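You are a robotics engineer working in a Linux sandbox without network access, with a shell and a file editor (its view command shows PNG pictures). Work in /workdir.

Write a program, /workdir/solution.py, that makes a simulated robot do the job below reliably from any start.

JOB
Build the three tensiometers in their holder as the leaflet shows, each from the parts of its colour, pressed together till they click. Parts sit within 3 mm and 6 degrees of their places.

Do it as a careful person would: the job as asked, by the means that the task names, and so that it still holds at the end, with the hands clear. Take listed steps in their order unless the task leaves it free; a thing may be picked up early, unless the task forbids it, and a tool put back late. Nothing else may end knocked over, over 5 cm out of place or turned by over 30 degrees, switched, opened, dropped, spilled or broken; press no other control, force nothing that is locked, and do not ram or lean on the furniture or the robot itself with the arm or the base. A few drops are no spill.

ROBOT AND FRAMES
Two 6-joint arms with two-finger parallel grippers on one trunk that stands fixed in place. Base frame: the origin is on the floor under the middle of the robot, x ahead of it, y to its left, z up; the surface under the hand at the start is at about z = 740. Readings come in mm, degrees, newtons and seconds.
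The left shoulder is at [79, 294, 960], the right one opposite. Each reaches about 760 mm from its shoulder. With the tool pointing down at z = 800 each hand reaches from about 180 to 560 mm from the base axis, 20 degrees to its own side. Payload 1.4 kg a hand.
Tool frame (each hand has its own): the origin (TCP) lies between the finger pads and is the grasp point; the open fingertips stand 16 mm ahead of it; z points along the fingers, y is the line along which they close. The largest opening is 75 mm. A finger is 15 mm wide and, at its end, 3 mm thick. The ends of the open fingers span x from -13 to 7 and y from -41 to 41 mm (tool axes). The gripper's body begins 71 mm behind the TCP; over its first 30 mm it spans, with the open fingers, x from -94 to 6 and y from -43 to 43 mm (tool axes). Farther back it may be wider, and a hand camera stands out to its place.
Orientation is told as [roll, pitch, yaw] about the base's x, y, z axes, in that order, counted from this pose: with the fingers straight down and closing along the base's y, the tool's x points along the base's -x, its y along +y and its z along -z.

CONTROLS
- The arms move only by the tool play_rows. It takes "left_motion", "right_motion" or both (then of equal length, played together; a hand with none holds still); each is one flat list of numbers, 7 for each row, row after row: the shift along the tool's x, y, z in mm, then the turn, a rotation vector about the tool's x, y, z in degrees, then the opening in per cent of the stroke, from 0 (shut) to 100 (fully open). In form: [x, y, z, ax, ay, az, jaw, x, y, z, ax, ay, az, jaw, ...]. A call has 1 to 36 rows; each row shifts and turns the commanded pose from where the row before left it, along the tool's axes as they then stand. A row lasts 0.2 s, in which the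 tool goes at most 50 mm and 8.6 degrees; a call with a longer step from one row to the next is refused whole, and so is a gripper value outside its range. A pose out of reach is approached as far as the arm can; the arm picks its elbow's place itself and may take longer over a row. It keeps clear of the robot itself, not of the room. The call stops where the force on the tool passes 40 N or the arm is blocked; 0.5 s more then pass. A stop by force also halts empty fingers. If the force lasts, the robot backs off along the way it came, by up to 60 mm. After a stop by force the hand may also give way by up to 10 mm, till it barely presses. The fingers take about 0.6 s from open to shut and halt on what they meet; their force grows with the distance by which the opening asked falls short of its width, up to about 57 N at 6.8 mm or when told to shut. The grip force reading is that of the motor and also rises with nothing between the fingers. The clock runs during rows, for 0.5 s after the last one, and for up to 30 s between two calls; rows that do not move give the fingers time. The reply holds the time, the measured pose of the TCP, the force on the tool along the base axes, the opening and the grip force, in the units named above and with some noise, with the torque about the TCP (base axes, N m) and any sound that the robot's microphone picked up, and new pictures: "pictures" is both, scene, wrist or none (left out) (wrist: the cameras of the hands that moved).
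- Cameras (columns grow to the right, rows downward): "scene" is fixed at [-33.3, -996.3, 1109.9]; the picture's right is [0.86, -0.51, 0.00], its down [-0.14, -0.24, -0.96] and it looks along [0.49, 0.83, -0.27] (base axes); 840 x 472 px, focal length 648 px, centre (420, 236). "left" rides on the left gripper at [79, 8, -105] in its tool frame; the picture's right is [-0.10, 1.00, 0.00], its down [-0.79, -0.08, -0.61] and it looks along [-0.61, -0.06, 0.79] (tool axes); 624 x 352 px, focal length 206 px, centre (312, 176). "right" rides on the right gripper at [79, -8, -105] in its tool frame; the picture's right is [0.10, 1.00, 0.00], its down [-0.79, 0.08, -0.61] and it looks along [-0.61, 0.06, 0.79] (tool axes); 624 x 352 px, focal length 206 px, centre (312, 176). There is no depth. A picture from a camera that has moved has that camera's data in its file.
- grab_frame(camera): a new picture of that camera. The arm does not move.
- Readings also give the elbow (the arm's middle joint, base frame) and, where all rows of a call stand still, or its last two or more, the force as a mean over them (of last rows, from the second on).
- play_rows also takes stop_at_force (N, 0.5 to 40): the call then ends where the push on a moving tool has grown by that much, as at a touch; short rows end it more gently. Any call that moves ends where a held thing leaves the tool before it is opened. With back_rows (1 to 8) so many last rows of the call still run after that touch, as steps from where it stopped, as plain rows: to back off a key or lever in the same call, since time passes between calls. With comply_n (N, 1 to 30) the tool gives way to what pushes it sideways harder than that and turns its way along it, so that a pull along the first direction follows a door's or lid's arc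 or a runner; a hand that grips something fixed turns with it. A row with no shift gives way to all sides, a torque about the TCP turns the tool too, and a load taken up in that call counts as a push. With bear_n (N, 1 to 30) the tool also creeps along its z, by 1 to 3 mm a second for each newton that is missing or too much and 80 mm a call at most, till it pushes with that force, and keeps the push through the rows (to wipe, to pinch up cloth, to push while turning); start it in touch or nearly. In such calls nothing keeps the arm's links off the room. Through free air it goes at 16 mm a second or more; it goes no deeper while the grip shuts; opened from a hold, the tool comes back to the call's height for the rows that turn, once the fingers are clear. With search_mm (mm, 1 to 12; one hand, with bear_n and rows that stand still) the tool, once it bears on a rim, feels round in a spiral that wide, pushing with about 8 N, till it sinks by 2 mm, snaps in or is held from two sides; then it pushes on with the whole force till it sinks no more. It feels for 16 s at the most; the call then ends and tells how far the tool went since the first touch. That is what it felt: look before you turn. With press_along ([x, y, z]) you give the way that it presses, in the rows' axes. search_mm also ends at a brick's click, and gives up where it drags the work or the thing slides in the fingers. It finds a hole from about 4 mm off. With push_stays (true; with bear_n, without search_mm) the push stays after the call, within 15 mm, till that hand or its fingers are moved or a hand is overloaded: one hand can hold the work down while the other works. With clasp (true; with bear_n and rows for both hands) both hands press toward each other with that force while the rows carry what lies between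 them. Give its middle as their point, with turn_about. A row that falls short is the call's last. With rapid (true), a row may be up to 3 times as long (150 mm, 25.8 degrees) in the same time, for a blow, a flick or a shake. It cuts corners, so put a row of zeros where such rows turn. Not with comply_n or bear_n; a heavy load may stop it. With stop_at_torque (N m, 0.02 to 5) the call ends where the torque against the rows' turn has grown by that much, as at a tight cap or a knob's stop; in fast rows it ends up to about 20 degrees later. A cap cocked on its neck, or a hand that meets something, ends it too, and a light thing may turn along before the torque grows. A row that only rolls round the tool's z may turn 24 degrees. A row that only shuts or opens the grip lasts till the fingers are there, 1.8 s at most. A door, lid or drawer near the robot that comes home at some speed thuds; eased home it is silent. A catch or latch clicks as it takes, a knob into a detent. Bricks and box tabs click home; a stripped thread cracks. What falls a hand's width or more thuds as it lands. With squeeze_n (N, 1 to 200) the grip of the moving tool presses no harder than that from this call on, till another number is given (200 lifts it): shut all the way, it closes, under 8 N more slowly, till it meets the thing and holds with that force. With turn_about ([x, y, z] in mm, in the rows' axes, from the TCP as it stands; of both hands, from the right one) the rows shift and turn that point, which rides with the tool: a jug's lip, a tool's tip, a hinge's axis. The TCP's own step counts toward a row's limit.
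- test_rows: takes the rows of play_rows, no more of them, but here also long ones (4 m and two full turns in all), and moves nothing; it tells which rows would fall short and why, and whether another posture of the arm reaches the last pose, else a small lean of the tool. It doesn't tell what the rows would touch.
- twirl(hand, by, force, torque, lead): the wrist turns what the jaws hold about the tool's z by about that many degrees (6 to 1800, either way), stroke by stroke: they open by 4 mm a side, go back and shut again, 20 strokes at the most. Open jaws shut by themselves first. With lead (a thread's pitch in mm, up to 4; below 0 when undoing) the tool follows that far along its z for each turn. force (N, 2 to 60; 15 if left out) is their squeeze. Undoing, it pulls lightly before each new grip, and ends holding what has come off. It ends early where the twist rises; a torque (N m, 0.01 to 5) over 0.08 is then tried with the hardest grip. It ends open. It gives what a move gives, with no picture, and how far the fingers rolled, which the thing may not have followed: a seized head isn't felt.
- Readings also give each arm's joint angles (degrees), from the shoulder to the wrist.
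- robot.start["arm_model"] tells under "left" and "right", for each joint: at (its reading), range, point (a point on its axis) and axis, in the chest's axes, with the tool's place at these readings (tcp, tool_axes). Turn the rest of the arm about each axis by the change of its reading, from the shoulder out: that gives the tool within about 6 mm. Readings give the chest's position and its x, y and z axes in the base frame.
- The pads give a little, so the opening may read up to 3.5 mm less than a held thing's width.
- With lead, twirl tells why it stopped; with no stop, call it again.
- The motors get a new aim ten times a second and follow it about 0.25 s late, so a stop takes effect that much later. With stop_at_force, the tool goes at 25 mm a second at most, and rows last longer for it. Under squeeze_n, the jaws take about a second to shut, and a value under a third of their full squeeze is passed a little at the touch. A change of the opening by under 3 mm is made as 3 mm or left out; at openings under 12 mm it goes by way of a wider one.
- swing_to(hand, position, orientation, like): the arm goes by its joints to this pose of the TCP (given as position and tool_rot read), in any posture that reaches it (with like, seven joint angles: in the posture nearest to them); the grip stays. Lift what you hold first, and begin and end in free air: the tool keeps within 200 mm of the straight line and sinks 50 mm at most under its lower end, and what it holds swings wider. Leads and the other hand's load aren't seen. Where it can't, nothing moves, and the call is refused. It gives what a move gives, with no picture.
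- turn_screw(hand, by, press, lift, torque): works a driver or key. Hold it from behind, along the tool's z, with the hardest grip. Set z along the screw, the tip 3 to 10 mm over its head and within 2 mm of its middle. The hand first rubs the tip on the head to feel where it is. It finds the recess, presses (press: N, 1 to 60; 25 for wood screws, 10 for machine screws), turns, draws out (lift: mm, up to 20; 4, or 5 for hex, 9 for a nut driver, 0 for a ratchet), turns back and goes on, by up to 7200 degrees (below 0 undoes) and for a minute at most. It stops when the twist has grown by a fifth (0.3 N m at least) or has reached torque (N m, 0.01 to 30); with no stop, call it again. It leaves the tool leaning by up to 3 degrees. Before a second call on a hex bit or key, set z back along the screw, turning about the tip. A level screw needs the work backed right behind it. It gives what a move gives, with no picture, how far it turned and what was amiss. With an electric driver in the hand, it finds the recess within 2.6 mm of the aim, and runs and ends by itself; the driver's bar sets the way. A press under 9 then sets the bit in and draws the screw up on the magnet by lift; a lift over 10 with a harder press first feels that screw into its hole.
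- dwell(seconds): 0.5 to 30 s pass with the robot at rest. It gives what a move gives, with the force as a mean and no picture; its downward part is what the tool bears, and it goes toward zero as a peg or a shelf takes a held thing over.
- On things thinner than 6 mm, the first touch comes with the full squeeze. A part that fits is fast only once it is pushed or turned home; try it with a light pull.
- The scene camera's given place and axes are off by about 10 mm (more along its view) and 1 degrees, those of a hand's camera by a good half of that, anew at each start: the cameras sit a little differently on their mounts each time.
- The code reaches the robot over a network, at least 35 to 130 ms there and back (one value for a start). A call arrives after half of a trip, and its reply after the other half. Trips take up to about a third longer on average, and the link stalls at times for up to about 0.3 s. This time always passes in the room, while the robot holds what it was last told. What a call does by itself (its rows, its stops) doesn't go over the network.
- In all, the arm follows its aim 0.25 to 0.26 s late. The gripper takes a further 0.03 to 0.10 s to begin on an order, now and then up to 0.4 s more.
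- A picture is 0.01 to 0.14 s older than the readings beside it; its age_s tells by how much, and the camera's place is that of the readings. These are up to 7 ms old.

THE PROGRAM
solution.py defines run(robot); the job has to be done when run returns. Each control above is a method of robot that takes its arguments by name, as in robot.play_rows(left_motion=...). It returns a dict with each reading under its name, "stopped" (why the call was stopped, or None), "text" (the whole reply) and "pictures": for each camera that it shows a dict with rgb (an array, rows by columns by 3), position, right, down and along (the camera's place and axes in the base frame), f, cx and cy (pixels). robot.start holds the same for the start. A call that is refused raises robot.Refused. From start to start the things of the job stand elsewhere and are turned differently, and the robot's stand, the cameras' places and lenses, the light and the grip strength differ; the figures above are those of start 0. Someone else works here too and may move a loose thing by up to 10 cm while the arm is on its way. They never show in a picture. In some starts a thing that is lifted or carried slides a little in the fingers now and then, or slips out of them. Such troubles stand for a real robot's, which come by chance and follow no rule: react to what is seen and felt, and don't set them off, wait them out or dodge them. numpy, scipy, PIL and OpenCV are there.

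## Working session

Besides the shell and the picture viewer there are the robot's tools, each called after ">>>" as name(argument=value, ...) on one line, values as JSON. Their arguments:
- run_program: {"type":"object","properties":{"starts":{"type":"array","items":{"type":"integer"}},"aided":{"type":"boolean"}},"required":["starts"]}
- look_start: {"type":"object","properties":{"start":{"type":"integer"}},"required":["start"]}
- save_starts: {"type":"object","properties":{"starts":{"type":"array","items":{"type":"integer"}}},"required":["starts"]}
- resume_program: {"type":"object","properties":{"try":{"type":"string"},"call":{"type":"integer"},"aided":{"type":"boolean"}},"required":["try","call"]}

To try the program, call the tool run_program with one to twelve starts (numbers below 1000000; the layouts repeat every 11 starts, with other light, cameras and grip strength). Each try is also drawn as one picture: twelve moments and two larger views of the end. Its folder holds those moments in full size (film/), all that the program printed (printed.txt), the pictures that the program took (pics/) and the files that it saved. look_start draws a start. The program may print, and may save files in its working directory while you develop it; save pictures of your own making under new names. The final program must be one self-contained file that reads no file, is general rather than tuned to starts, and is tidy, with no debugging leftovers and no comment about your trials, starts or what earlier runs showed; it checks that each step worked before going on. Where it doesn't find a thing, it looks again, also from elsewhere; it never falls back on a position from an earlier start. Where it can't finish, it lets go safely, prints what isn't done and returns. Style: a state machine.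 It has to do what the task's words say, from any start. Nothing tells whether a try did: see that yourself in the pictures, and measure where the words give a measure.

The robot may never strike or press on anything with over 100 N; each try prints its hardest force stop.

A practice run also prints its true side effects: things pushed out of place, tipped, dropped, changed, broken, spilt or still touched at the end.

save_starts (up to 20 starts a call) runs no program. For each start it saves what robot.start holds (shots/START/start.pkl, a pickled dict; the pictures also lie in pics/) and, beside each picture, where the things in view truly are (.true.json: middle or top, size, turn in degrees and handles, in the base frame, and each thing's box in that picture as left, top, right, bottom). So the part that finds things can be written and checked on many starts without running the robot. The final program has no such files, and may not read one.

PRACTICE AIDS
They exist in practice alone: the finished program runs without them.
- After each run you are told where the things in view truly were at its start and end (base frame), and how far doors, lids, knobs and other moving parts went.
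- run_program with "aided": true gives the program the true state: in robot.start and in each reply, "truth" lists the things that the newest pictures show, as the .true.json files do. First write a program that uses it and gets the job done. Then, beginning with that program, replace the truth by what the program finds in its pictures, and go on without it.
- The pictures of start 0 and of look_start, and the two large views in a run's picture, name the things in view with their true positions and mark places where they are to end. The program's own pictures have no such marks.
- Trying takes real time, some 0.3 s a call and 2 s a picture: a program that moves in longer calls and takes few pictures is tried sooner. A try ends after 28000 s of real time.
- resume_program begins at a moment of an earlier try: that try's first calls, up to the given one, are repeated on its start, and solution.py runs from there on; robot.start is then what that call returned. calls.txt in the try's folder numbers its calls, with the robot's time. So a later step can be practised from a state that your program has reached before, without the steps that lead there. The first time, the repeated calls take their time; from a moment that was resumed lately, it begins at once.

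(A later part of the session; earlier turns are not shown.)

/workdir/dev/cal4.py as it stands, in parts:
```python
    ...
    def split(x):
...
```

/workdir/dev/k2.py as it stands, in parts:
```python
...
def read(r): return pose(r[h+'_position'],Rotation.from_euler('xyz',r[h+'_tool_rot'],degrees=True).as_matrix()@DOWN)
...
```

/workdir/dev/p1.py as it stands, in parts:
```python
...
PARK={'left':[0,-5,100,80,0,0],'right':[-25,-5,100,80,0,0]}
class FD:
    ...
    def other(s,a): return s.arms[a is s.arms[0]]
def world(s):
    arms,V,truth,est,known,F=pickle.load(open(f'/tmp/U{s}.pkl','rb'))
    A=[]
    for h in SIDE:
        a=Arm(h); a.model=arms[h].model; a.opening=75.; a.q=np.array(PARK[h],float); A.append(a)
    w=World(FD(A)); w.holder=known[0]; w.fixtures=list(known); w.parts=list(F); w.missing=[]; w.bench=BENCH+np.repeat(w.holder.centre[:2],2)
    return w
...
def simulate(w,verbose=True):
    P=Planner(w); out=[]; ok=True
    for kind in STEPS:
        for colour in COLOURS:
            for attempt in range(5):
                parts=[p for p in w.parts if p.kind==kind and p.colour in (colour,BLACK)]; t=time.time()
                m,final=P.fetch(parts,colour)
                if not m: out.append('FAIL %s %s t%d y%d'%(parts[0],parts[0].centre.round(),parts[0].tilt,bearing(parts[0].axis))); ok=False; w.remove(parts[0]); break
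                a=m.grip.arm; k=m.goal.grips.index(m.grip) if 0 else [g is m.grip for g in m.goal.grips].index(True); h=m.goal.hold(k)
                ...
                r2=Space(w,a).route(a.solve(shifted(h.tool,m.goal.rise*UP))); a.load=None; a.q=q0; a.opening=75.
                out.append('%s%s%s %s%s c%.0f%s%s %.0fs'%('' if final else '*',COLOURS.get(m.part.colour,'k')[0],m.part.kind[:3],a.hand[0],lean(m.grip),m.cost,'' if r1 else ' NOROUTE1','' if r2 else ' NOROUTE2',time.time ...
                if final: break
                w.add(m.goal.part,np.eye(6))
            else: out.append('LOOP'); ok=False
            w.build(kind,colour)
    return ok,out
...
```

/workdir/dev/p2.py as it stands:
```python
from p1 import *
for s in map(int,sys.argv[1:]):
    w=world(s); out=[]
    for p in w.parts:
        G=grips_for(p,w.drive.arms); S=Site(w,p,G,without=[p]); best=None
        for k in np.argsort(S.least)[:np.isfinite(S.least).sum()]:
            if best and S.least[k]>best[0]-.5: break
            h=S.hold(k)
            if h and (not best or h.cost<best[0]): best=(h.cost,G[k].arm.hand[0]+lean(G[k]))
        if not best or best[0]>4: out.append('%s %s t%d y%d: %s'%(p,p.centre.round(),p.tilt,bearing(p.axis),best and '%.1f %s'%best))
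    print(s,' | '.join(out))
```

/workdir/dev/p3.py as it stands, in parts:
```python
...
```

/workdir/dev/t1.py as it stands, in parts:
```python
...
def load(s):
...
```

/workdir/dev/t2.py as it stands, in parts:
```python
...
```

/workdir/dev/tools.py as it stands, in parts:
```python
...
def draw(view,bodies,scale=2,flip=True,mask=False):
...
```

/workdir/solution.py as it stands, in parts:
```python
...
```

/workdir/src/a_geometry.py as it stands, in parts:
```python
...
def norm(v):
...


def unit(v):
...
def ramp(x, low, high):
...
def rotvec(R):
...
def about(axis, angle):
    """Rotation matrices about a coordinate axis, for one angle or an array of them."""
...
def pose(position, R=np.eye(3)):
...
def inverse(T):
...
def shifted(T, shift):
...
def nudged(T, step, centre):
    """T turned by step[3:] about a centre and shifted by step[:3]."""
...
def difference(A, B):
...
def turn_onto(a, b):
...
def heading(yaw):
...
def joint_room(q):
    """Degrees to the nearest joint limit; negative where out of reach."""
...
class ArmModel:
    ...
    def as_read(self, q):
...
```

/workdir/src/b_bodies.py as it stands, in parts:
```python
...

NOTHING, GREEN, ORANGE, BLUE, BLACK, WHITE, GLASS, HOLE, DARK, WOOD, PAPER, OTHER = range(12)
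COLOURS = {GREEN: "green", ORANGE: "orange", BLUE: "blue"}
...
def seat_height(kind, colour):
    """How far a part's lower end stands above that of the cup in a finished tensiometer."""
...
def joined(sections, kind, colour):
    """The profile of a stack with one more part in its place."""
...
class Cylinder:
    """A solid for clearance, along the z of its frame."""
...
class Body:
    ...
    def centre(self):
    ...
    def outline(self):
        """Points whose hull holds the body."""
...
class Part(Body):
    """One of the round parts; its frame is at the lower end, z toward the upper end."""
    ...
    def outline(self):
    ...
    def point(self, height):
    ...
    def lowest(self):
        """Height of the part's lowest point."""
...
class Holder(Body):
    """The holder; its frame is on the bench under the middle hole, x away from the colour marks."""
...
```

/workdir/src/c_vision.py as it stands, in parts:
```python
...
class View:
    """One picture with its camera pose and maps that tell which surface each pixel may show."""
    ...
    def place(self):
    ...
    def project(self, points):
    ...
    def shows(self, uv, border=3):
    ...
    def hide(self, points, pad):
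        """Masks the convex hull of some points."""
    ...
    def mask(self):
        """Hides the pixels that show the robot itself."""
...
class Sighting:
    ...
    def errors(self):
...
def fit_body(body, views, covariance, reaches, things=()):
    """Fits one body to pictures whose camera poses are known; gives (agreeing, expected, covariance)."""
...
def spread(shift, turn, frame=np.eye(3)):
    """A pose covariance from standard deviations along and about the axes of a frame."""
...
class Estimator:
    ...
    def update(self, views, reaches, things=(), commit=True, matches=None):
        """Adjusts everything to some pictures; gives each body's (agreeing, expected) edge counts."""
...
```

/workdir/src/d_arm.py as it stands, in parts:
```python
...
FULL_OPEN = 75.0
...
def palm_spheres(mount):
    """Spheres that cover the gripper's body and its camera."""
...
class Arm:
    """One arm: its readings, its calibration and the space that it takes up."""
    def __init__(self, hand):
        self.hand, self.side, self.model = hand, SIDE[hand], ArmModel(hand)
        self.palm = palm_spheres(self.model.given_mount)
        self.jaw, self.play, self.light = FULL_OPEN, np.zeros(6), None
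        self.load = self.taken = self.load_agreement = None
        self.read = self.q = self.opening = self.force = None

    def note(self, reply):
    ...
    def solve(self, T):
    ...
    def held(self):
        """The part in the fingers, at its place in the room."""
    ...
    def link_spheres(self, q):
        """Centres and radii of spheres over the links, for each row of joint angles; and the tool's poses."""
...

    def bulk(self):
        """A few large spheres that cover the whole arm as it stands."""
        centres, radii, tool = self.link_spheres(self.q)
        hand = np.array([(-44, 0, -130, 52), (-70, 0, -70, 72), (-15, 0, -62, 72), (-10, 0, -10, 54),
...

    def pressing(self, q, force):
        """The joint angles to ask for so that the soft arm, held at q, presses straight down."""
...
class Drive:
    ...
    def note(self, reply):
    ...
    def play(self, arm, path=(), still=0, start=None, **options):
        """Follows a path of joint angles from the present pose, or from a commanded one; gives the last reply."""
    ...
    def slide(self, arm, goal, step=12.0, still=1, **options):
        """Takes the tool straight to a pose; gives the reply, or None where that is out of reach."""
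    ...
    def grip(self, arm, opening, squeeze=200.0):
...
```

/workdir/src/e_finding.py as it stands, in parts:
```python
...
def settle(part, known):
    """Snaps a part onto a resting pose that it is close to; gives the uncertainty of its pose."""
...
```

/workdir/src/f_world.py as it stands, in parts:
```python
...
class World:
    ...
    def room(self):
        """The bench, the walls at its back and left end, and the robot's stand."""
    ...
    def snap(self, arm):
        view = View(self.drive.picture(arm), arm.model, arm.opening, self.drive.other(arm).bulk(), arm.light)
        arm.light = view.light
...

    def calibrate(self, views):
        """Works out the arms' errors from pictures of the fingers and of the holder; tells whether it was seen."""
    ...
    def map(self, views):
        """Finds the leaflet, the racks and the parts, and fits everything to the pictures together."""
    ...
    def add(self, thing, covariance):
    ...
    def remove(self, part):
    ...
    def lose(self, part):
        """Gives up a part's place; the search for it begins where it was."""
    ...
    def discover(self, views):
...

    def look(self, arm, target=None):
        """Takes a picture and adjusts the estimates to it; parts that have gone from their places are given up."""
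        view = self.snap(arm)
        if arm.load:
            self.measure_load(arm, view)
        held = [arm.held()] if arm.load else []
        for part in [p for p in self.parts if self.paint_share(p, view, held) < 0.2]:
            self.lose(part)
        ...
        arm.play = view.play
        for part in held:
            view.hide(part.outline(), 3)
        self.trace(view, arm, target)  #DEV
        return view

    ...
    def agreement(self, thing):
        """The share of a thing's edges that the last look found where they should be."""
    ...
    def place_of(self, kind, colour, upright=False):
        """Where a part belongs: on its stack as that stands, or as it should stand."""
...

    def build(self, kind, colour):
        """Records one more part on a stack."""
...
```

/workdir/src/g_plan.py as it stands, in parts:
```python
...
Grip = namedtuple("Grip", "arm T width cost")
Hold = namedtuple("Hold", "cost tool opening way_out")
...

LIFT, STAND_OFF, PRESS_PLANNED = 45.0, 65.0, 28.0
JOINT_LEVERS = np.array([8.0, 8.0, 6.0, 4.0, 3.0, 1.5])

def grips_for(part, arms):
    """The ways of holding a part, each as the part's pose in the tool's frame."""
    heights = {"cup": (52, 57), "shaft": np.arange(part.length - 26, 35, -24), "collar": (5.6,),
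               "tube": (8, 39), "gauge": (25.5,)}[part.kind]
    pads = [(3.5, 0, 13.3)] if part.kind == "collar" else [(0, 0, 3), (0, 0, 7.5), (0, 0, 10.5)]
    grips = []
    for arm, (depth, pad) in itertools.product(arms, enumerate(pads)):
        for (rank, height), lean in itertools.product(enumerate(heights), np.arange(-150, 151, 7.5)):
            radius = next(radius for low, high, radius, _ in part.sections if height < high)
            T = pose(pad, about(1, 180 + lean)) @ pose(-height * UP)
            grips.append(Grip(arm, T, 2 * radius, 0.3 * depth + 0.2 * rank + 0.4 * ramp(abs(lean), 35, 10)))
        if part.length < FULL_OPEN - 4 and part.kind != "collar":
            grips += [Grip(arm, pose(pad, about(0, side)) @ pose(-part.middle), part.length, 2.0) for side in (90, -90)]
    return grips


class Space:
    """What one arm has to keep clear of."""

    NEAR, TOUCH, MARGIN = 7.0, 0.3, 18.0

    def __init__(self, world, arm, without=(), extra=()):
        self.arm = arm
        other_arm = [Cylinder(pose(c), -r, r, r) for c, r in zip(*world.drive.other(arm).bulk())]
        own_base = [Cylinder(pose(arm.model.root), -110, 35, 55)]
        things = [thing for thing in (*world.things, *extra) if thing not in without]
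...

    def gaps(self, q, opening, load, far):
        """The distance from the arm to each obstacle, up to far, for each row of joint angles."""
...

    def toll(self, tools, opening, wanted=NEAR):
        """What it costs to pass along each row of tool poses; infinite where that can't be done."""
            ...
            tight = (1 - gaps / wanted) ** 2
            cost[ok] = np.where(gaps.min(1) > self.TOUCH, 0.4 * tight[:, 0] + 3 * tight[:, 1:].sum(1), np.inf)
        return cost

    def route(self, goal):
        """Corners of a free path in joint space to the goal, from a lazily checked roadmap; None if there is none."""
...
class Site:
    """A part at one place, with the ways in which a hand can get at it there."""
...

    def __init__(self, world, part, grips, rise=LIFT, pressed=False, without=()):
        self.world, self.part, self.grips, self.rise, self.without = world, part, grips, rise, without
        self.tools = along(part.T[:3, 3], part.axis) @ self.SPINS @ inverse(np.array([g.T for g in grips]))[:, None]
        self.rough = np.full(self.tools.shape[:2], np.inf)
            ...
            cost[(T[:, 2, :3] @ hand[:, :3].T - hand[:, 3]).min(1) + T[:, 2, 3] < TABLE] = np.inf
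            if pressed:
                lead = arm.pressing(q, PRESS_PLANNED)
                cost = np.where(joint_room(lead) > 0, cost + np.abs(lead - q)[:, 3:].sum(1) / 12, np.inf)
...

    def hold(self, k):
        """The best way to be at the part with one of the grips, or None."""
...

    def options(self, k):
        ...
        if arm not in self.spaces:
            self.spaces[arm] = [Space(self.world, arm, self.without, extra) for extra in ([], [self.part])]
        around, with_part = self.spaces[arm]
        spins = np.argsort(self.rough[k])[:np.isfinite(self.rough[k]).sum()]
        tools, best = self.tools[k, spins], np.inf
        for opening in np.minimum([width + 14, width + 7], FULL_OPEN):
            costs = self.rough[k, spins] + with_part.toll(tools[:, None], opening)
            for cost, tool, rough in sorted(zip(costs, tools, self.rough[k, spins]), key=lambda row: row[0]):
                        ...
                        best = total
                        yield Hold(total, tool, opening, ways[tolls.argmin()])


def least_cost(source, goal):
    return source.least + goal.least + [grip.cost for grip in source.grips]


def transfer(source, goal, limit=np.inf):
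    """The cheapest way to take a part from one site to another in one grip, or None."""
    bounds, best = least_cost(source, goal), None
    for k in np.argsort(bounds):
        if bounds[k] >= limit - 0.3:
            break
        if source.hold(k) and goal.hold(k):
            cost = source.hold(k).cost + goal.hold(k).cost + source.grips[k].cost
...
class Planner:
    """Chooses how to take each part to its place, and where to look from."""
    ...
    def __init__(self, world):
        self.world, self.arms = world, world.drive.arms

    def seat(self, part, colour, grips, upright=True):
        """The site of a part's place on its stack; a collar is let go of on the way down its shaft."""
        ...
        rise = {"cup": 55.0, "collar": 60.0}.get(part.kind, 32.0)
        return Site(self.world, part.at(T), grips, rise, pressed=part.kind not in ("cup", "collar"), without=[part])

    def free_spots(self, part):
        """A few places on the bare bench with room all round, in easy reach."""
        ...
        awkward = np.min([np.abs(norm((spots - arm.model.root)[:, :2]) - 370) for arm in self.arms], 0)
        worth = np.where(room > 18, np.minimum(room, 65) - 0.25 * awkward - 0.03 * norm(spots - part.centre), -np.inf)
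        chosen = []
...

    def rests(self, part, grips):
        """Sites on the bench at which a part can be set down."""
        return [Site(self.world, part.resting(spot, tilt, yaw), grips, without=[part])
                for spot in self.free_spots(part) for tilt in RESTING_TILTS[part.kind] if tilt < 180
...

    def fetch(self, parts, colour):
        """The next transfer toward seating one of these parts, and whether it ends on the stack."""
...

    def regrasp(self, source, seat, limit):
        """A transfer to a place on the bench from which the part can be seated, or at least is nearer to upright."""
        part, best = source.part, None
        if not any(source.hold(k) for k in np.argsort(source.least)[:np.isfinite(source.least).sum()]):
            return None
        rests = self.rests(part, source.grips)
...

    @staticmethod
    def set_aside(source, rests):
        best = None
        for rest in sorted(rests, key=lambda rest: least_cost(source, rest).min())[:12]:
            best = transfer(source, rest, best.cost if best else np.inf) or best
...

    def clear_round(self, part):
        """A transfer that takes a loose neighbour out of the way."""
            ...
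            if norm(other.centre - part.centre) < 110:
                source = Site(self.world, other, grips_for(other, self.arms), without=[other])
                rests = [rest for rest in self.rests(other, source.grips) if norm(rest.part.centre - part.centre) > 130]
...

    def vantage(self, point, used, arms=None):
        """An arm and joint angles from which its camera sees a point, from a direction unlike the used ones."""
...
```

```bash
cd /workdir; python - <<'E'
p='src/g_plan.py'; s=open(p).read()
a=s.index('def grips_for'); b=s.index('class Space')
s=s[:a]+'''def grips_for(part, arms):
    """The ways of holding a part, each as the part's pose in the tool's frame."""
    heights = {"cup": {52: 0, 57: 0.2, 22: 0.5}, "collar": {5.6: 0}, "tube": {8: 0, 39: 0.3}, "gauge": {25.5: 0, 20.5: 1},
               "shaft": {h: 0.2 * k for k, h in enumerate(np.arange(part.length - 26, 35, -24))}}[part.kind]
    pads = {(0, 0, 3): 0, (0, 0, 7.5): 0.3, (0, 0, 10.5): 0.7, (0, 0, 12.5): 2}
    if part.kind == "collar":
        pads = {(3.5, 0, 13.3): 0}
    elif part.kind != "gauge":
        heights[part.length - 1.5] = 3
    grips = []
    for arm, pad in itertools.product(arms, pads):
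        for height, lean in itertools.product(heights, np.arange(-180, 180, 7.5)):
            radius = next(radius for _, high, radius, _ in part.sections if height < high)
            T = pose(pad, about(1, 180 + lean)) @ pose(-height * UP)
            grips.append(Grip(arm, T, 2 * radius, pads[pad] + heights[height] + 0.4 * ramp(abs(lean), 35, 10)))
        if part.length < FULL_OPEN - 4 and part.kind != "collar":
            grips += [Grip(arm, pose(np.add(pad, (x, 0, 0)), about(0, side)) @ pose(-part.middle), part.length,
                           2 + pads[pad] + abs(x) / 3) for side in (90, -90) for x in (0, -3.5, 3.5)]
    return grips


'''+s[b:]
s=s.replace("def __init__(self, world, part, grips, rise=LIFT, pressed=False, without=()):\n        self.world, self.part, self.grips, self.rise, self.without = world, part, grips, rise, without\n",
"def __init__(self, world, part, grips, without, extra=(), rise=LIFT, seat=False):\n        self.world, self.part, self.grips, self.without, self.extra, self.rise = world, part, grips, without, extra, rise\n")
s=s.replace('''            if pressed:
''','''            if seat:
                cost += 12 * (T[:, 2, 0] > -0.1)
            if seat and part.kind not in ("cup", "collar"):
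''')
s=s.replace("[Space(self.world, arm, self.without, extra) for extra in ([], [self.part])]","[Space(self.world, arm, self.without, [*self.extra, *own]) for own in ([], [self.part])]")
s=s.replace('''        tools, best = self.tools[k, spins], np.inf
        for opening in np.minimum([width + 14, width + 7], FULL_OPEN):
''','''        best = np.inf
        for margin, aside in ((14, 0), (7, 0), (7, 1.7), (7, -1.7)):
            tools, opening = self.tools[k, spins] @ pose([0, aside, 0]), min(width + margin, FULL_OPEN)
''')
s=s.replace("        spins = np.argsort(self.rough[k])[:np.isfinite(self.rough[k]).sum()]\n","        spins = np.flatnonzero(np.isfinite(self.rough[k]))\n")
s=s.replace('''                        yield Hold(total, tool, opening, ways[tolls.argmin()])
''','''                        yield Hold(total, tool, opening, ways[tolls.argmin()])
            if best < self.least[k] + 1:
                break

    def cheapest(self):
        """What the easiest hold on the part costs."""
        bounds, best = self.least + [grip.cost for grip in self.grips], np.inf
        for k in np.argsort(bounds):
            if bounds[k] >= best - 1:
                return best
            if self.hold(k):
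                best = min(best, self.hold(k).cost + self.grips[k].cost)
        return best
''')
s=s.replace('''part.at(T), grips, rise, pressed=part.kind not in ("cup", "collar"), without=[part])''','''part.at(T), grips, [part], rise=rise, seat=True)''')
s=s.replace("grips, without=[part])","grips, [part])").replace("without=[other])","[other])")
s=s.replace('''        if not any(source.hold(k) for k in np.argsort(source.least)[:np.isfinite(source.least).sum()]):
''','''        if np.isinf(source.cheapest()):
''')
s=s.replace('''        worth = np.where(room > 18,''','''        room[(np.abs(spots - self.world.holder.centre)[:, 1] < 270) & (spots[:, 0] > self.world.holder.centre[0] - 100)] = 0
        worth = np.where(room > 18,''')
s=s.replace('''    def regrasp(self, source''','''    def rescue(self, part, later):
        """A transfer that brings a part forward if the stacks, as they will be at its turn, would bar the way to it."""
        if norm(part.centre - self.world.holder.centre) > 330 or part in self.judged:
            return None
        self.judged.append(part)
        grips = grips_for(part, self.arms)
        others = [other for other in self.world.parts if other is not part]
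        now, then = (Site(self.world, part, grips, [part, *others], extra).cheapest() for extra in ((), later))
        if then < now + 2.5 or np.isinf(now):
            return None
        source = Site(self.world, part, grips, [part])
        move = self.set_aside(source, self.rests(part, grips), easy=True)
        if not move:
            self.judged.pop()
        return move or self.clear_round(part)

    def regrasp(self, source''')
s=s.replace('''    @staticmethod
    def set_aside(source, rests):
        best = None
''','''    @staticmethod
    def set_aside(source, rests, easy=False):
        best = None
''')
s=s.replace("self.world, self.arms = world, world.drive.arms\n","self.world, self.arms, self.judged = world, world.drive.arms, []\n")
open(p,'w').write(s)
E
cd dev; python p2.py 0 2 4 10
```

```text
0 
2 
4 green shaft [361. 150. 751.] t93 y81: None
10 
```

```bash
cd /workdir/dev; python p3.py 4 361 150; cat > t6.py <<'E'
from t3 import *
s=int(sys.argv[1]); seed=np.array([float(sys.argv[2]),float(sys.argv[3]),TABLE])
arms,V,truth,est,known,F=pickle.load(open(f'/tmp/U{s}.pkl','rb'))
V=[v for v in sorted(V,key=lambda v:norm(v.eye-seed)) if v.shows(v.project(seed[None]+10*UP)[0])[0]][:3]
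ims=[]
for v in V:
    im=draw(v,known+F,4,flip=False); u=(v.project(seed+20*UP)[0]*4).astype(int)
    ims.append(cv2.getRectSubPix(im,(500,400),(float(u[0]),float(u[1])))[::-1,::-1])
cv2.imwrite('/workdir/v/a.png',np.hstack(ims)[...,::-1])
E
python t6.py 4 361 150
```

```text
green shaft [360.88 149.59 750.88] 739.062381933046 93.47762898724669 263
right end 50 [  0. -35.  12.] [ 65.  66.  54.  44. -37.  68.] {'table': np.float64(0.7), 'Rack': np.float64(-1.1), 'green cup': np.float64(2.0)}
left end 50 [  0. -35.  12.] [-27.  21. 150. -30.   8. -25.] {'table': np.float64(0.7), 'Rack': np.float64(-1.1), 'green cup': np.float64(1.9)}
right end 60 [ -4. -35.  12.] [ 62.  70.  45.  53. -27.  67.] {'table': np.float64(-0.4), 'Rack': np.float64(-1.4)}
left end 60 [ -4. -35.  12.] [-25.  21. 141. -12.   4. -25.] {'table': np.float64(-0.4), 'Rack': np.float64(-1.4)}
left -120 170 [-38.   0. -10.] [-42.  45. 106.  38.  24.  43.] {'table': np.float64(1.1), 'Rack': np.float64(-1.7)}
```

View /workdir/v/a.png

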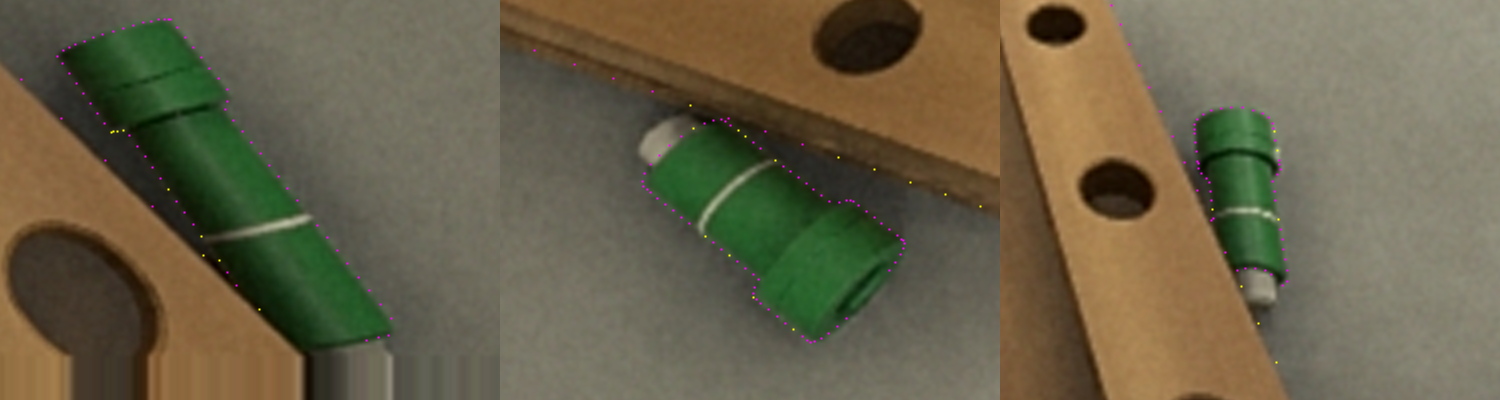

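```bash
cd /workdir; python - <<'E'
p='src/g_plan.py'; s=open(p).read()
s=s.replace('''"shaft": {h: 0.2 * k for k, h in enumerate(np.arange(part.length - 26, 35, -24))}}[part.kind]''','''"shaft": {8: 1, **{h: 0.2 * k for k, h in enumerate(np.arange(part.length - 26, 35, -24))}}}[part.kind]''')
s=s.replace('''    def __init__(self, world, arm, without=(), extra=()):
        self.arm = arm
        other_arm = [Cylinder(pose(c), -r, r, r) for c, r in zip(*world.drive.other(arm).bulk())]
''','''    def __init__(self, world, arm, without=(), extra=(), other_parked=True):
        self.arm, other = arm, world.drive.other(arm)
        other_arm = [Cylinder(pose(c), -r, r, r) for c, r in zip(*other.bulk(other.park if other_parked else other.q))]
''')
a=s.index('    def seat(self'); b=s.index('    def free_spots')
s=s[:a]+'''    def seat(self, part, colour, grips):
        """The site of a part's place on its stack; a collar is let go of where the hand nears the shaft's top."""
        T, entry = self.world.place_of(part.kind, colour, upright=True), self.world.entry(part.kind, colour)
        short = max(1.0, entry - 80) if part.kind == "collar" else 0.0
        return Site(self.world, part.at(shifted(T, short * UP)), grips, [part], rise=entry - short + HOVER, seat=True)

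'''+s[b:]
s=s.replace("LIFT, STAND_OFF, PRESS_PLANNED = 45.0, 65.0, 28.0","LIFT, HOVER, STAND_OFF, PRESS_PLANNED = 45.0, 24.0, 65.0, 28.0")
s=s.replace("self.set_aside(source, self.rests(part, grips), easy=True)","self.set_aside(source, self.rests(part, grips))").replace("def set_aside(source, rests, easy=False)","def set_aside(source, rests)")
open(p,'w').write(s)
p='src/f_world.py'; s=open(p).read()
s=s.replace("self.drive.other(arm).bulk(), arm.light)","other.bulk(other.q), arm.light)").replace("        view = View(self.drive.picture","        other = self.drive.other(arm)\n        view = View(self.drive.picture")
s=s.replace('''    def build(self''','''    def entry(self, kind, colour):
        """How far above its place a part first meets the holder or the stack."""
        return Holder.TOP - Holder.FLOOR if kind == "cup" else self.stacks[colour].length - seat_height(kind, colour)

    def finished(self, steps):
        """The stacks as they will stand after these further steps."""
        sections = {colour: stack.sections for colour, stack in self.stacks.items()}
        for kind, colour in steps:
            sections[colour] = joined(sections.get(colour, []), kind, colour)
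        return [Part("cup", colour, self.holder.seat(colour), rows) for colour, rows in sections.items()]

    def build(self''')
s=s.replace("    def look(self, arm, target=None):","    def look(self, arm, target=None, unsure=()):")
s=s.replace("        held = [arm.held()] if arm.load else []\n","        held = [arm.held()] if arm.load else list(unsure)\n")
s=s.replace('''        for part in held:
            view.hide(part.outline(), 3)
''','''        if arm.load:
            view.hide(arm.held().outline(), 3)
''')
open(p,'w').write(s)
p='src/d_arm.py'; s=open(p).read()
s=s.replace('''    def bulk(self):
        """A few large spheres that cover the whole arm as it stands."""
        centres, radii, tool = self.link_spheres(self.q)''','''    def bulk(self, q):
        """A few large spheres that cover the whole arm."""
        centres, radii, tool = self.link_spheres(q)''')
s=s.replace('''        self.palm = palm_spheres(self.model.given_mount)
''','''        self.palm = palm_spheres(self.model.given_mount)
        self.park = np.array([12 * self.side - 12, -5, 100, 78, 0, 0])
''')
open(p,'w').write(s)
E
cd dev; python - <<'E'
from p1 import *
def survey_pose(h,swing,r,z,lean,side,roll):
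    s=-SIDE[h]
    return pose([60,-300*s,0],about(2,s*swing))@pose([r,0,z],about(1,-lean)@about(0,s*side)@DOWN@about(2,s*roll))
a=Arm('right')
print(a.model.tool(a.park)[:3,3])
for p in [(0,270,975,0,0,0),(38,250,960,0,0,-25),(30,400,965,14,-15,0),(30,470,950,28,0,-65),(32,440,950,22,12,70),(8,470,950,28,0,0),(6,400,955,14,-10,60),(8,430,950,18,10,-60),(-8,400,955,14,-10,60),(-8,430,950,18,10,-60),(-18,280,965,0,0,25),(-35,380,955,12,0,-10),(-42,290,950,0,0,-105),(42,290,950,0,0,105)]:
    print(p,a.solve(survey_pose('right',*p)).round().astype(int).tolist())
E
```

```text
[ 271.85 -394.32 1017.54]
(0, 270, 975, 0, 0, 0) [0, 9, 96, 75, 0, 0]
(38, 250, 960, 0, 0, -25) [42, 4, 105, 71, 0, -21]
(30, 400, 965, 14, -15, 0) [36, 27, 75, 66, -16, 6]
(30, 470, 950, 28, 0, -65) [36, 24, 87, 41, -3, -60]
(32, 440, 950, 22, 12, 70) [21, 24, 87, 49, 16, 60]
(8, 470, 950, 28, 0, 0) [8, 28, 78, 46, 0, 0]
(6, 400, 955, 14, -10, 60) [5, 20, 86, 60, -10, 59]
(8, 430, 950, 18, 10, -60) [9, 23, 84, 55, 10, -59]
(-8, 400, 955, 14, -10, 60) [-9, 20, 86, 60, -10, 59]
(-8, 430, 950, 18, 10, -60) [-7, 23, 84, 55, 10, -59]
(-18, 280, 965, 0, 0, 25) [-21, 11, 96, 73, 0, 22]
(-35, 380, 955, 12, 0, -10) [-34, 22, 83, 63, 0, -9]
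(-42, 290, 950, 0, 0, -105) [-33, 3, 109, 69, 0, -96]
(42, 290, 950, 0, 0, 105) [33, 3, 109, 69, 0, 96]
```

```bash
cd /workdir; cat > src/h_job.py <<'E'
from g_plan import *  #DEV


# ---------------------------------------------------------------- the job

SURVEY_INWARD = [(0, 9, 96, 75, 0, 0), (42, 4, 105, 71, 0, -21), (33, 3, 109, 69, 0, 96), (36, 27, 75, 66, -16, 6),
                 (36, 24, 87, 41, -3, -60), (21, 24, 87, 49, 16, 60), (8, 28, 78, 46, 0, 0)]
SURVEY_OUTWARD = {"left": [(5, 20, 86, 60, -10, 59), (9, 23, 84, 55, 10, -59)],
                  "right": [(-9, 20, 86, 60, -10, 59), (-7, 23, 84, 55, 10, -59), (-34, 22, 83, 63, 0, -9),
                            (-33, 3, 109, 69, 0, -96), (-21, 11, 96, 73, 0, 22)]}
SOFT_SQUEEZE, PRESS_STEP, PRESS_MOST = 8.0, 3.0, 42.0
MOST_PLANS, MOST_ENTRIES, MOST_SEARCHES = 14, 4, 2


class Setback(Exception):
    """A step did not go as planned."""


class Job:
    """The state machine. Each state is a method that does one step, checks it and gives the next state."""

    def __init__(self, robot):
        self.robot, self.drive = robot, Drive(robot)
        self.world = World(self.drive)
        self.planner = Planner(self.world)
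        self.todo = list(itertools.product(STEPS, COLOURS))
        self.not_done, self.views = [], []
        self.arm = self.move = self.hold = None
        self.to_stack = self.clicked = False
        self.plans = self.entries = self.searches = self.setbacks = 0

    def run(self):
        state = self.survey
        while state:
            self.trace(state)  #DEV
            try:
                state = state()
            except (Setback, self.robot.Refused) as trouble:
                print("setback:", trouble)
                self.setbacks += 1
                state = self.recover if self.setbacks < 60 else None
        for kind, colour in self.not_done + self.todo:
            print(f"not done: the {COLOURS[colour]} tensiometer's {kind}")

    # ------------------------------------------------------------ motions

    def checked(self, arm, reply):
        if reply is None:
            raise Setback(f"the {arm.hand} arm can't reach that far")
        if reply["stopped"]:
            raise Setback(reply["stopped"])
        return reply

    def travel(self, arm, goal):
        """Takes an arm to some joint angles by a free path."""
        corners = Space(self.world, arm, other_parked=False).route(goal)
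        if corners is None:
            raise Setback(f"no free path for the {arm.hand} arm")
        self.checked(arm, self.drive.travel(arm, corners))

    def use(self, arm):
        """Makes one arm the working one; the other goes out of the way."""
        other = self.drive.other(arm)
        if np.abs(other.q - other.park).max() > 3:
            self.arm = other
            self.travel(other, other.park)
        self.arm = arm

    def reach(self, goal, step=12.0, tolerance=0.6):
        """Takes the tool straight to a pose and trims what the soft joints leave over."""
        for _ in range(3):
            self.checked(self.arm, self.drive.slide(self.arm, goal, step))
            short = norm(self.arm.tool[:3, 3] - goal[:3, 3])
            if short < tolerance:
                return
            if short > 5:
                break
        if short > max(2.5, tolerance):
            raise Setback(f"the {self.arm.hand} hand is held up {short:.0f} mm short")

    def shift(self, way, step=16.0):
        self.checked(self.arm, self.drive.slide(self.arm, shifted(self.arm.tool, way), step))

    def bringing(self, T):
        """The tool's pose, nearest to its present one, that puts the held part's lower end and axis at T."""
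        held = self.arm.held()
        end = held.point(0)
        return nudged(self.arm.tool, np.r_[T[:3, 3] - end, turn_onto(held.axis, T[:3, 2])], end)

    def look(self, target=None, unsure=()):
        view = self.world.look(self.arm, target, unsure)
        self.views = [view]
        return view

    def look_at(self, point, used, target=None, unsure=()):
        """Looks at a point from a new direction; gives the view, or None if there is no such place to look from."""
        arm, q = self.planner.vantage(point, used)
        if arm is None:
            return None
        self.use(arm)
        self.travel(arm, q)
        view = self.world.look(arm, target, unsure)
        used.append(view.eye)
        return view

    def tour(self, arm, offset=0.0):
        """Moves an arm through its overview poses; yields at each."""
        self.use(arm)
        for q in SURVEY_INWARD + SURVEY_OUTWARD[arm.hand]:
            q = (np.array(q) + offset * np.array([5, -5, -2, 2, 0, 12])) * [-arm.side, 1, 1, 1, -arm.side, -arm.side]
            corners = Space(self.world, arm, other_parked=False).route(q)
            if corners and Space(self.world, arm).gaps(q, FULL_OPEN, None, 20).min() > 15:
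                self.checked(arm, self.drive.travel(arm, corners))
                yield

    # ------------------------------------------------------------ states: finding and choosing

    def survey(self):
        """Calibrates the arms and maps the bench."""
        views = []
        for offset in (0, 1):
            views += [self.world.snap(arm) for arm in self.drive.arms for _ in self.tour(arm, offset)]
            if self.world.calibrate(views):
                self.world.map(views)
                return self.choose
        print("the holder was not found")
        return self.finish

    def search(self):
        """Looks for the missing parts: where they were last, then all over the bench."""
        world, used = self.world, [view.eye for view in self.views]
        self.searches += 1
        world.discover(self.views)
        for part in [part for part in world.missing if part.T[2, 3] > TABLE - 50]:
            for _ in range(3):
                view = part in world.missing and self.look_at(np.r_[part.centre[:2], TABLE + 15], used)
                if view:
                    self.views.append(view)
                    world.discover(self.views)
        for arm in sorted(self.drive.arms, key=lambda arm: arm is not self.arm):
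            for _ in self.tour(arm, self.searches % 3 - 1) if world.missing else ():
                self.views.append(world.look(arm))
                world.discover(self.views)
                if not world.missing:
                    break
        if not world.missing:
            self.searches = 0
        self.views = []
        return self.choose

    def choose(self):
        """Plans the next transfer: of the part whose turn it is, or of one that has to make way or come forward."""
        if not self.todo:
            return self.inspect
        if self.world.missing and self.searches < MOST_SEARCHES:
            return self.search
        kind, colour = self.todo[0]
        parts = [part for part in self.world.parts if part.kind == kind and part.colour in (colour, BLACK)]
        self.plans, self.entries, self.to_stack = self.plans + 1, 0, False
        if not parts or self.plans > MOST_PLANS:
            return self.abandon
        self.move = self.planner.rescue(self.todo)
        if not self.move:
            self.move, self.to_stack = self.planner.fetch(parts, colour)
        return self.approach if self.move else self.abandon

    def abandon(self):
        """Leaves one tensiometer unfinished and goes on with the others."""
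        colour = self.todo[0][1]
        self.not_done += [step for step in self.todo if step[1] == colour]
        self.todo, self.plans = [step for step in self.todo if step[1] != colour], 0
        return self.choose

    # ------------------------------------------------------------ states: picking up

    def sight(self, part):
        """Looks at the part that is about to be taken; tells whether it is still in its place."""
        self.look(part)
        if part in self.world.parts and self.world.agreement(part) < 0.35:
            self.world.lose(part)
        return part in self.world.parts

    def approach(self):
        """Brings the open fingers round the part, by eye."""
        part, arm, self.hold = self.move.part, self.move.grip.arm, self.move.pick
        on_part = inverse(part.T) @ self.hold.tool
        self.use(arm)
        arm.jaw = self.hold.opening
        self.travel(arm, arm.solve(shifted(self.hold.tool, self.hold.way_out)))
        if not self.sight(part):
            return self.choose
        way_in = shifted(part.T @ on_part, np.linspace(1, 0, 7)[:, None] * self.hold.way_out)
        if np.isinf(Space(self.world, arm).toll(way_in[None], self.hold.opening, slack=0.6)[0]):
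            return self.choose
        self.reach(way_in[4], 20.0, 1.0)
        if not self.sight(part):
            self.shift(0.7 * self.hold.way_out)
            return self.choose
        self.reach(part.T @ on_part, 7.0)
        return self.grasp

    def grasp(self):
        """Shuts the fingers, checks the width, lifts the part and measures how it sits."""
        arm, part, grip = self.arm, self.move.part, self.move.grip
        off = inverse(arm.tool) @ part.T @ inverse(grip.T)
        self.world.remove(part)
        arm.taken = nudged(grip.T, np.r_[off[:3, 3], rotvec(off[:3, :3])] * [1, 0, 1, 0, 1, 0], np.zeros(3))
        arm.load = part.at(arm.taken)
        self.drive.grip(arm, 0, SOFT_SQUEEZE if part.kind == "collar" else 200.0)
        if not -5.5 < arm.opening - grip.width < 3:
            self.let_go()
            raise Setback(f"the fingers did not meet the {part} as expected")
        self.shift(LIFT * UP, 9.0)
        self.look()
        return self.carry

    def let_go(self):
        """Opens the fingers on a part whose place is then unknown."""
        self.world.missing.insert(0, self.arm.held())
        self.arm.load, self.views = None, []
        self.drive.grip(self.arm, max(self.hold.opening, self.arm.opening + 6))

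    # ------------------------------------------------------------ states: putting down

    def carry(self):
        """Takes the held part over its goal, by a hold that suits the way it sits in the fingers."""
        arm = self.arm
        grips = [Grip(arm, arm.load.T, arm.opening + 1.5, 0.0)]
        goal = self.move.goal.with_grips(grips)
        if not goal.hold(0):
            self.to_stack = False
            goal = self.planner.nearest_rest(arm.held(), grips)
        if not goal:
            return self.drop
        self.move, self.hold = self.move._replace(goal=goal), goal.hold(0)
        self.travel(arm, arm.solve(shifted(self.hold.tool, goal.rise * UP)))
        return self.line_up if self.to_stack else self.set_down

    def set_down(self):
        """Puts the held part on the bench and looks where it has come to rest."""
        arm, rest = self.arm, self.move.goal.part
        self.look()
        self.reach(self.bringing(shifted(rest.T, 8 * UP)), 14.0, 1.0)
        self.checked(arm, self.drive.slide(arm, self.bringing(rest.T), 3.0))
        part = self.release()
        self.world.add(part, settle(part, self.world.things))
        self.sight(part)
        return self.choose

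    def release(self):
        """Opens the fingers and backs off; gives the part as it was left."""
        part, self.arm.load = self.arm.held(), None
        self.drive.grip(self.arm, self.hold.opening)
        self.drive.slide(self.arm, shifted(self.arm.tool, self.hold.way_out), 11.0)
        return part

    def drop(self):
        """Lowers a part that fits no planned place straight onto whatever is below, and lets go."""
        arm = self.arm
        depths = np.arange(0.0, arm.held().lowest() - TABLE, 2.0)
        q = arm.solve(shifted(arm.tool, -depths[:, None] * UP))
        free = np.cumprod((joint_room(q) > 0) & (Space(self.world, arm).gaps(np.nan_to_num(q), arm.opening, arm.load, 2).min(1) > 0))
        self.drive.play(arm, q[:free.sum():3], still=1)
        self.let_go()
        self.shift(STAND_OFF * UP)
        return self.choose

    # ------------------------------------------------------------ states: assembling

    def misfit(self):
        """Looks at the held part and its seat; gives the seat's pose and the part's offset from it in its axes."""
        kind, colour = self.todo[0]
        self.look(self.world.stacks.get(colour))
        seat = self.world.place_of(kind, colour)
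        return seat, carry(inverse(seat), self.arm.held().point(0))

    def line_up(self):
        """Centres the held part just over its seat, by eye."""
        entry = self.world.entry(*self.todo[0])
        dither = heading(120 * self.entries) * 1.2 * (self.entries > 1)
        for look in range(4):
            seat, off = self.misfit()
            if look and norm(off[:2] - dither[:2]) < 0.5:
                break
            self.reach(self.bringing(seat @ pose(dither + (entry + 5) * UP)), 8.0, 0.35)
        return self.enter

    def enter(self):
        """Lowers the part into or over its seat and checks that it has gone in."""
        arm, (kind, colour) = self.arm, self.todo[0]
        seat, entry = self.world.place_of(kind, colour), self.world.entry(kind, colour)
        end = self.move.goal.part.T[2, 3] - self.world.place_of(kind, colour, upright=True)[2, 3]
        for height in sorted({max(end, entry - 20), end}, reverse=True):
            now = carry(inverse(seat), arm.held().point(0))[2]
            self.shift((height - now) * seat[:3, 2], 4.0 if now > entry else 9.0)
            short = carry(inverse(seat), arm.held().point(0))[2] - height
            print(f"   enter {height:.0f} short {short:.1f}")  #DEV
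            if short > 3.5:
                self.entries += 1
                self.shift((entry + 8 - height) * seat[:3, 2], 8.0)
                if self.entries < MOST_ENTRIES:
                    return self.line_up
                self.shift(HOVER * UP)
                return self.put_back
        return self.press if kind not in ("cup", "collar") else self.leave

    def put_back(self):
        """Sets a part that won't go in down on the bench, to be taken afresh."""
        self.to_stack = False
        rest = self.planner.nearest_rest(self.arm.held(), self.move.goal.grips)
        self.move = self.move._replace(goal=rest or self.move.goal)
        return self.carry if rest else self.drop

    def press(self):
        """Presses the part straight down, harder step by step, till it clicks."""
        arm = self.arm
        seat = arm.solve(self.bringing(self.world.place_of(*self.todo[0], upright=True)))
        commanded, force, self.clicked = arm.read, 0.0, False
        while force < PRESS_MOST and not self.clicked:
            force += PRESS_STEP
            q = arm.pressing(seat, force)
            reply = self.drive.play(arm, [q], still=1, start=commanded)
            commanded, self.clicked = arm.model.as_read(q), "snap" in str(reply.get("heard"))
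            print(f"   press {force:.0f}", np.round(difference(arm.read, arm.model.as_read(seat)), 1), arm.force.round(), reply.get("heard"), reply["stopped"] or "")  #DEV
            if reply["stopped"]:
                commanded, force = arm.read, 0.0
                break
        easing = [arm.pressing(seat, f) for f in np.linspace(force, 0, 6)[1:]]
        self.drive.play(arm, easing, still=2, start=commanded)
        print("   eased", np.round(difference(arm.read, arm.model.as_read(seat)), 1))  #DEV
        return self.leave

    def leave(self):
        """Lets go of the seated part and checks by eye that it is home."""
        (kind, colour), world = self.todo[0], self.world
        part = self.release()
        part.T = world.place_of(kind, colour)
        used = []
        view = self.look(world.stacks.get(colour), [part])
        for _ in range(3):
            seat = world.place_of(kind, colour)
            seen = part.at(seat)
            agreeing, expected, _ = fit_body(seen, [view], spread([1.5, 1.5, 5], 1.5), (9, 6, 4, 3, 2, 2), world.things)
            off = carry(inverse(seat), seen.point(0))
            print(f"   check {agreeing}/{expected}", off.round(1), round(seen.tilt, 1))  #DEV
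            if agreeing > 0.4 * expected + 3 and (abs(off[2]) < 2 or len(used) > 0):
                break
            used.append(view.eye)
            view = self.look_at(part.centre, used, world.stacks.get(colour), [part]) or view
        else:
            seen = None
        if (seen and off[2] < 2) or (not seen and self.clicked):
            world.build(kind, colour)
            self.todo.pop(0)
            self.plans, self.clicked = 0, False
        elif seen:
            world.add(seen, spread(1.0, 1.0))
        else:
            world.missing.insert(0, part)
        return self.choose

    # ------------------------------------------------------------ states: trouble and the end

    def recover(self):
        """After a setback: goes on with a part that is still held, else clears the hand and plans afresh."""
        arm = self.arm
        self.drive.play(arm, still=4)
        if arm.load and arm.opening < self.move.grip.width - 6:
            self.let_go()
        space = Space(self.world, arm, other_parked=False)
        back = -arm.tool[:3, 2]
        ways = 50 * unit([UP, UP + back, back, self.hold.way_out if self.hold else UP])
        q = arm.solve(shifted(arm.tool, ways[:, None] * np.linspace(0.2, 1, 5)[:, None]))
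        room = [space.gaps(path, arm.opening, arm.load, 15).min(1).sum() if joint_room(path).min() > 0 else -np.inf for path in q]
        if np.isfinite(max(room)):
            self.drive.play(arm, q[np.argmax(room)], still=1)
        if self.world.holder is None:
            return self.survey
        self.look()
        if not arm.load:
            return self.choose
        self.entries += 1
        return self.carry if self.entries < MOST_ENTRIES else self.put_back if self.entries < 2 * MOST_ENTRIES else self.drop

    def inspect(self):
        """Measures how each stack stands."""
        for colour, stack in self.world.stacks.items():
            used = []
            for _ in range(2):
                self.look_at(stack.point(stack.length - 50), used, stack)
            print(COLOURS[colour], carry(inverse(self.world.holder.seat(colour)), stack.point(stack.length)).round(1))  #DEV
        return self.finish

    def finish(self):
        """Takes both hands clear."""
        for arm in self.drive.arms:
            self.use(arm)


def run(robot):
    Job(robot).run()
E
python - <<'E'
p='/workdir/src/g_plan.py'; s=open(p).read()
a=s.index('    def rescue'); b=s.index('    def regrasp')
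s=s[:a]+'''    def rescue(self, steps):
        """A transfer that brings a part forward which the stacks, as they will be at its turn, would shut in."""
        world = self.world
        for part in [p for p in world.parts if norm(p.centre - world.holder.centre) < 330 and p not in self.judged]:
            turns = [k for k, (kind, colour) in enumerate(steps) if kind == part.kind and part.colour in (colour, BLACK)]
            grips, later = grips_for(part, self.arms), world.finished(steps[:max(turns, default=0)])
            now, then = (Site(world, part, grips, world.parts, extra).cheapest() for extra in ((), later))
            if then > now + 2.5:
                move = self.set_aside(Site(world, part, grips, [part]), self.rests(part, grips)) or self.clear_round(part)
                if move:
                    return move
            self.judged.append(part)
        return None

    def nearest_rest(self, part, grips):
        """The easiest place on the bench for a part that is in the hand."""
        rests = [rest for rest in self.rests(part, grips) if rest.hold(0)]
        return min(rests, key=lambda rest: rest.hold(0).cost + norm(rest.part.centre - part.centre) / 200, default=None)

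'''+s[b:]
s=s.replace("def toll(self, tools, opening, wanted=NEAR):","def toll(self, tools, opening, wanted=NEAR, slack=0.0):").replace("gaps.min(1) > self.TOUCH,","gaps.min(1) > self.TOUCH - slack,")
s=s.replace('''    def hold(self, k):''','''    def with_grips(self, grips):
        return Site(self.world, self.part, grips, self.without, self.extra, self.rise, self.seat)

    def hold(self, k):''')
s=s.replace("        self.world, self.part, self.grips, self.without, self.extra, self.rise = world, part, grips, without, extra, rise\n","        self.world, self.part, self.grips = world, part, grips\n        self.without, self.extra, self.rise, self.seat = without, extra, rise, seat\n")
open(p,'w').write(s)
E
cat > build.py <<'E'
"""build.py [dev]: concatenates src/ into solution.py"""
import glob,sys
dev='dev' in sys.argv
out=[]
for f in sorted(glob.glob('/workdir/src/?_*.py')):
    for l in open(f):
        if '#DEV' in l and (not dev or 'import *' in l): continue
        out.append(l)
s=''.join(out)
if dev: s+="\n\nimport sys; sys.path.insert(0,'/workdir/dev')\nimport dbg; run=dbg.wrap(globals())\n"
open('/workdir/solution.py','w').write(s); print(s.count('\n'),'lines')
E
cat > dev/dbg.py <<'E'
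"""development hooks: logs, annotated pictures, checkpoints"""
import pickle,time,os,sys,types,traceback,numpy as np,cv2
np.set_printoptions(precision=1,suppress=True,linewidth=200)
def wrap(G):
    M=types.ModuleType('sol'); M.__dict__.update(G); sys.modules['sol']=M
    for k,v in G.items():
        if isinstance(v,type) and v.__module__==G.get('__name__') or k in('Grip','Hold','Transfer'): v.__module__='sol'
    Job,World,Drive,Sighting,carry,norm=(G[k] for k in 'Job World Drive Sighting carry norm'.split())
    S=dict(calls=0,look=0,t0=time.time(),truth=None,clock=0)
    class R:
        def __init__(s,r): s.r=r; s.start=r.start; s.Refused=r.Refused
        def play_rows(s,**k):
            r=s.r.play_rows(**k); S['calls']+=1; S['clock']=r['clock']
            if r.get('truth'): S['truth']=r['truth']
            if r.get('heard') and 'snap' not in str(r['heard']): print('   HEARD',r['heard'])
            return r
    def lean(T):
        a=T[:3,2]; return 'end' if abs(a[1])>.9 else '%d'%round(np.degrees(np.arctan2(-a[0],-a[2])))
    def jtrace(job,state):
        n=state.__name__; x=''
        if n=='approach':
            m=job.move; h=-(m.grip.T[:3,3]-[0,0,7])@m.grip.T[:3,2]
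            x='%s at %s t%.0f %s lean %s h%.0f cost %.1f open %.0f -> %s'%(m.part,m.part.centre.round(),m.part.tilt,m.grip.arm.hand,lean(m.grip.T),h,m.cost,m.pick.opening,'STACK' if job.to_stack else '%s t%.0f'%(m.goal.part.centre.round(),m.goal.part.tilt))
        if n=='search': x=[str(p) for p in job.world.missing]
        if n=='carry': x='w %.1f'%job.arm.opening
        print('[%d %.0fs r%.0f] %s'%(S['calls'],S['clock'],time.time()-S['t0'],n),x,flush=True)
        if n in('choose','inspect'):
            r,v=job.robot,job.views; job.robot=job.drive.robot=None; job.views=[]; m=job.move; job.move=None
            pickle.dump((job,n,S['calls'],S['look']),open('ck_%04d.pkl'%S['calls'],'wb')); job.robot=job.drive.robot=r; job.views=v; job.move=m
    def wtrace(w,view,arm,target):
        S['look']+=1; k=2
        im=cv2.resize(view.rgb.astype(np.uint8),None,fx=k,fy=k,interpolation=cv2.INTER_CUBIC)
        bodies=w.things+([arm.held()] if arm.load else [])
        hid=view.hidden.copy(); view.mask()
        for b in bodies:
            s=Sighting.of(view,b,bodies,2)
            if s is None: continue
            for u,e in zip(view.project(carry(b.T,s.points))[0],s.errors()):
                x,y=np.rint((u+.5)*k-.5).astype(int); im[y:y+2,x:x+2]=(255,0,255) if abs(e)<1 else (255,255,0)
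        view.hidden=hid
        cv2.imwrite('L%03d.jpg'%S['look'],im[::-1,::-1,::-1],[1,88])
        x='   look %d'%S['look']
        if target is not None: x+=' target %s'%(w.edge_counts.get(target),)+' c %s'%target.centre+' t%.1f'%target.tilt
        if arm.load:
            d=G['difference'](arm.load.T,arm.taken); x+=' load %.2f d %s lean %s'%(arm.load_agreement,d[[0,1,2,4]],lean(arm.load.T))
        print(x,flush=True)
    Job.trace=jtrace; World.trace=wtrace
    def run(robot):
        job=Job(R(robot)); first=None
        if robot.start['clock']>1:
            old,n,S['calls'],S['look']=pickle.load(open(open('/tmp/resume').read().strip(),'rb'))
            for k,v in old.__dict__.items():
                if k!='robot': job.__dict__[k]=v
            job.drive.robot=job.robot; job.drive.note(robot.start)
            job.survey=getattr(job,n)
        try: job.run()
        except Exception: traceback.print_exc(file=sys.stdout)
        print('END real %.0f calls %d'%(time.time()-S['t0'],S['calls']))
    return run
E
cd dev; python - <<'E'
s=open('p1.py').read()
s=s.replace("a.q=np.array(PARK[h],float)","a.q=a.park.copy()")
s=s.replace('''    for kind in STEPS:
        for colour in COLOURS:
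''','''    todo=list(itertools.product(STEPS,COLOURS))
    while todo:
        kind,colour=todo[0]
        if 1:
''').replace("range(5)","range(12)").replace("m,final=P.fetch(parts,colour)","m=P.rescue(todo); final=False; tag='R' if m else '*'\n                if not m: m,final=P.fetch(parts,colour)").replace("'' if final else '*'","'' if final else tag").replace("w.build(kind,colour)","w.build(kind,colour); todo.pop(0)")
s=s.replace("out.append('%s%s%s %s%s c%.0f%s%s %.0fs'","(not final or m.cost>5 or not r1 or not r2) and out.append('%s%s%s %s%s c%.0f%s%s %.0fs'")
open('p1.py','w').write(s)
E
(python p1.py 0 1 2 3 4 5 > /tmp/o1 2>&1 & python p1.py 6 7 8 9 10 > /tmp/o2 2>&1; wait; cat /tmp/o1 /tmp/o2)
```

```text
0 Rkcol r30 c1 4s | *gsha l-75 c6 8s | *kcol l30 c1 1s | gtub r90 c6 1s | otub r90 c5 1s
1 Rogau r30 c0 7s | *kcol r15 c1 1s | *kcol r0 c1 0s | otub r90 c6 1s
2 Rgtub rend c3 4s | Rotub r113 c1 5s | gsha r90 c7 1s | *ggau r-128 c3 4s
3 *kcol r7 c1 1s | *btub r-98 c3 5s
4 *gsha l-98 c3 4s | *btub r-45 c2 4s
5 *btub r-45 c2 2s
6 Rbgau r38 c0 6s | *ocup r90 c1 4s | gtub r68 c6 1s | *otub r113 c1 3s
7 Rkcol l30 c1 3s | *bcup l90 c1 6s | *gsha l-53 c3 3s | *btub r-90 c1 5s
8 *gsha l113 c3 3s | *otub r-38 c2 4s
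9 *kcol r-90 c0 0s | *gtub r105 c2 3s
10 ocup r68 c6 1s | gsha l90 c6 1s | *kcol r30 c1 1s | *kcol r30 c1 1s | *kcol r0 c1 0s | *gtub r-45 c2 3s | otub r90 c6 0s | btub r75 c7 0s
```

```bash
cd /workdir; python build.py dev; python -c "import solution"
```

```text
2212 lines
```

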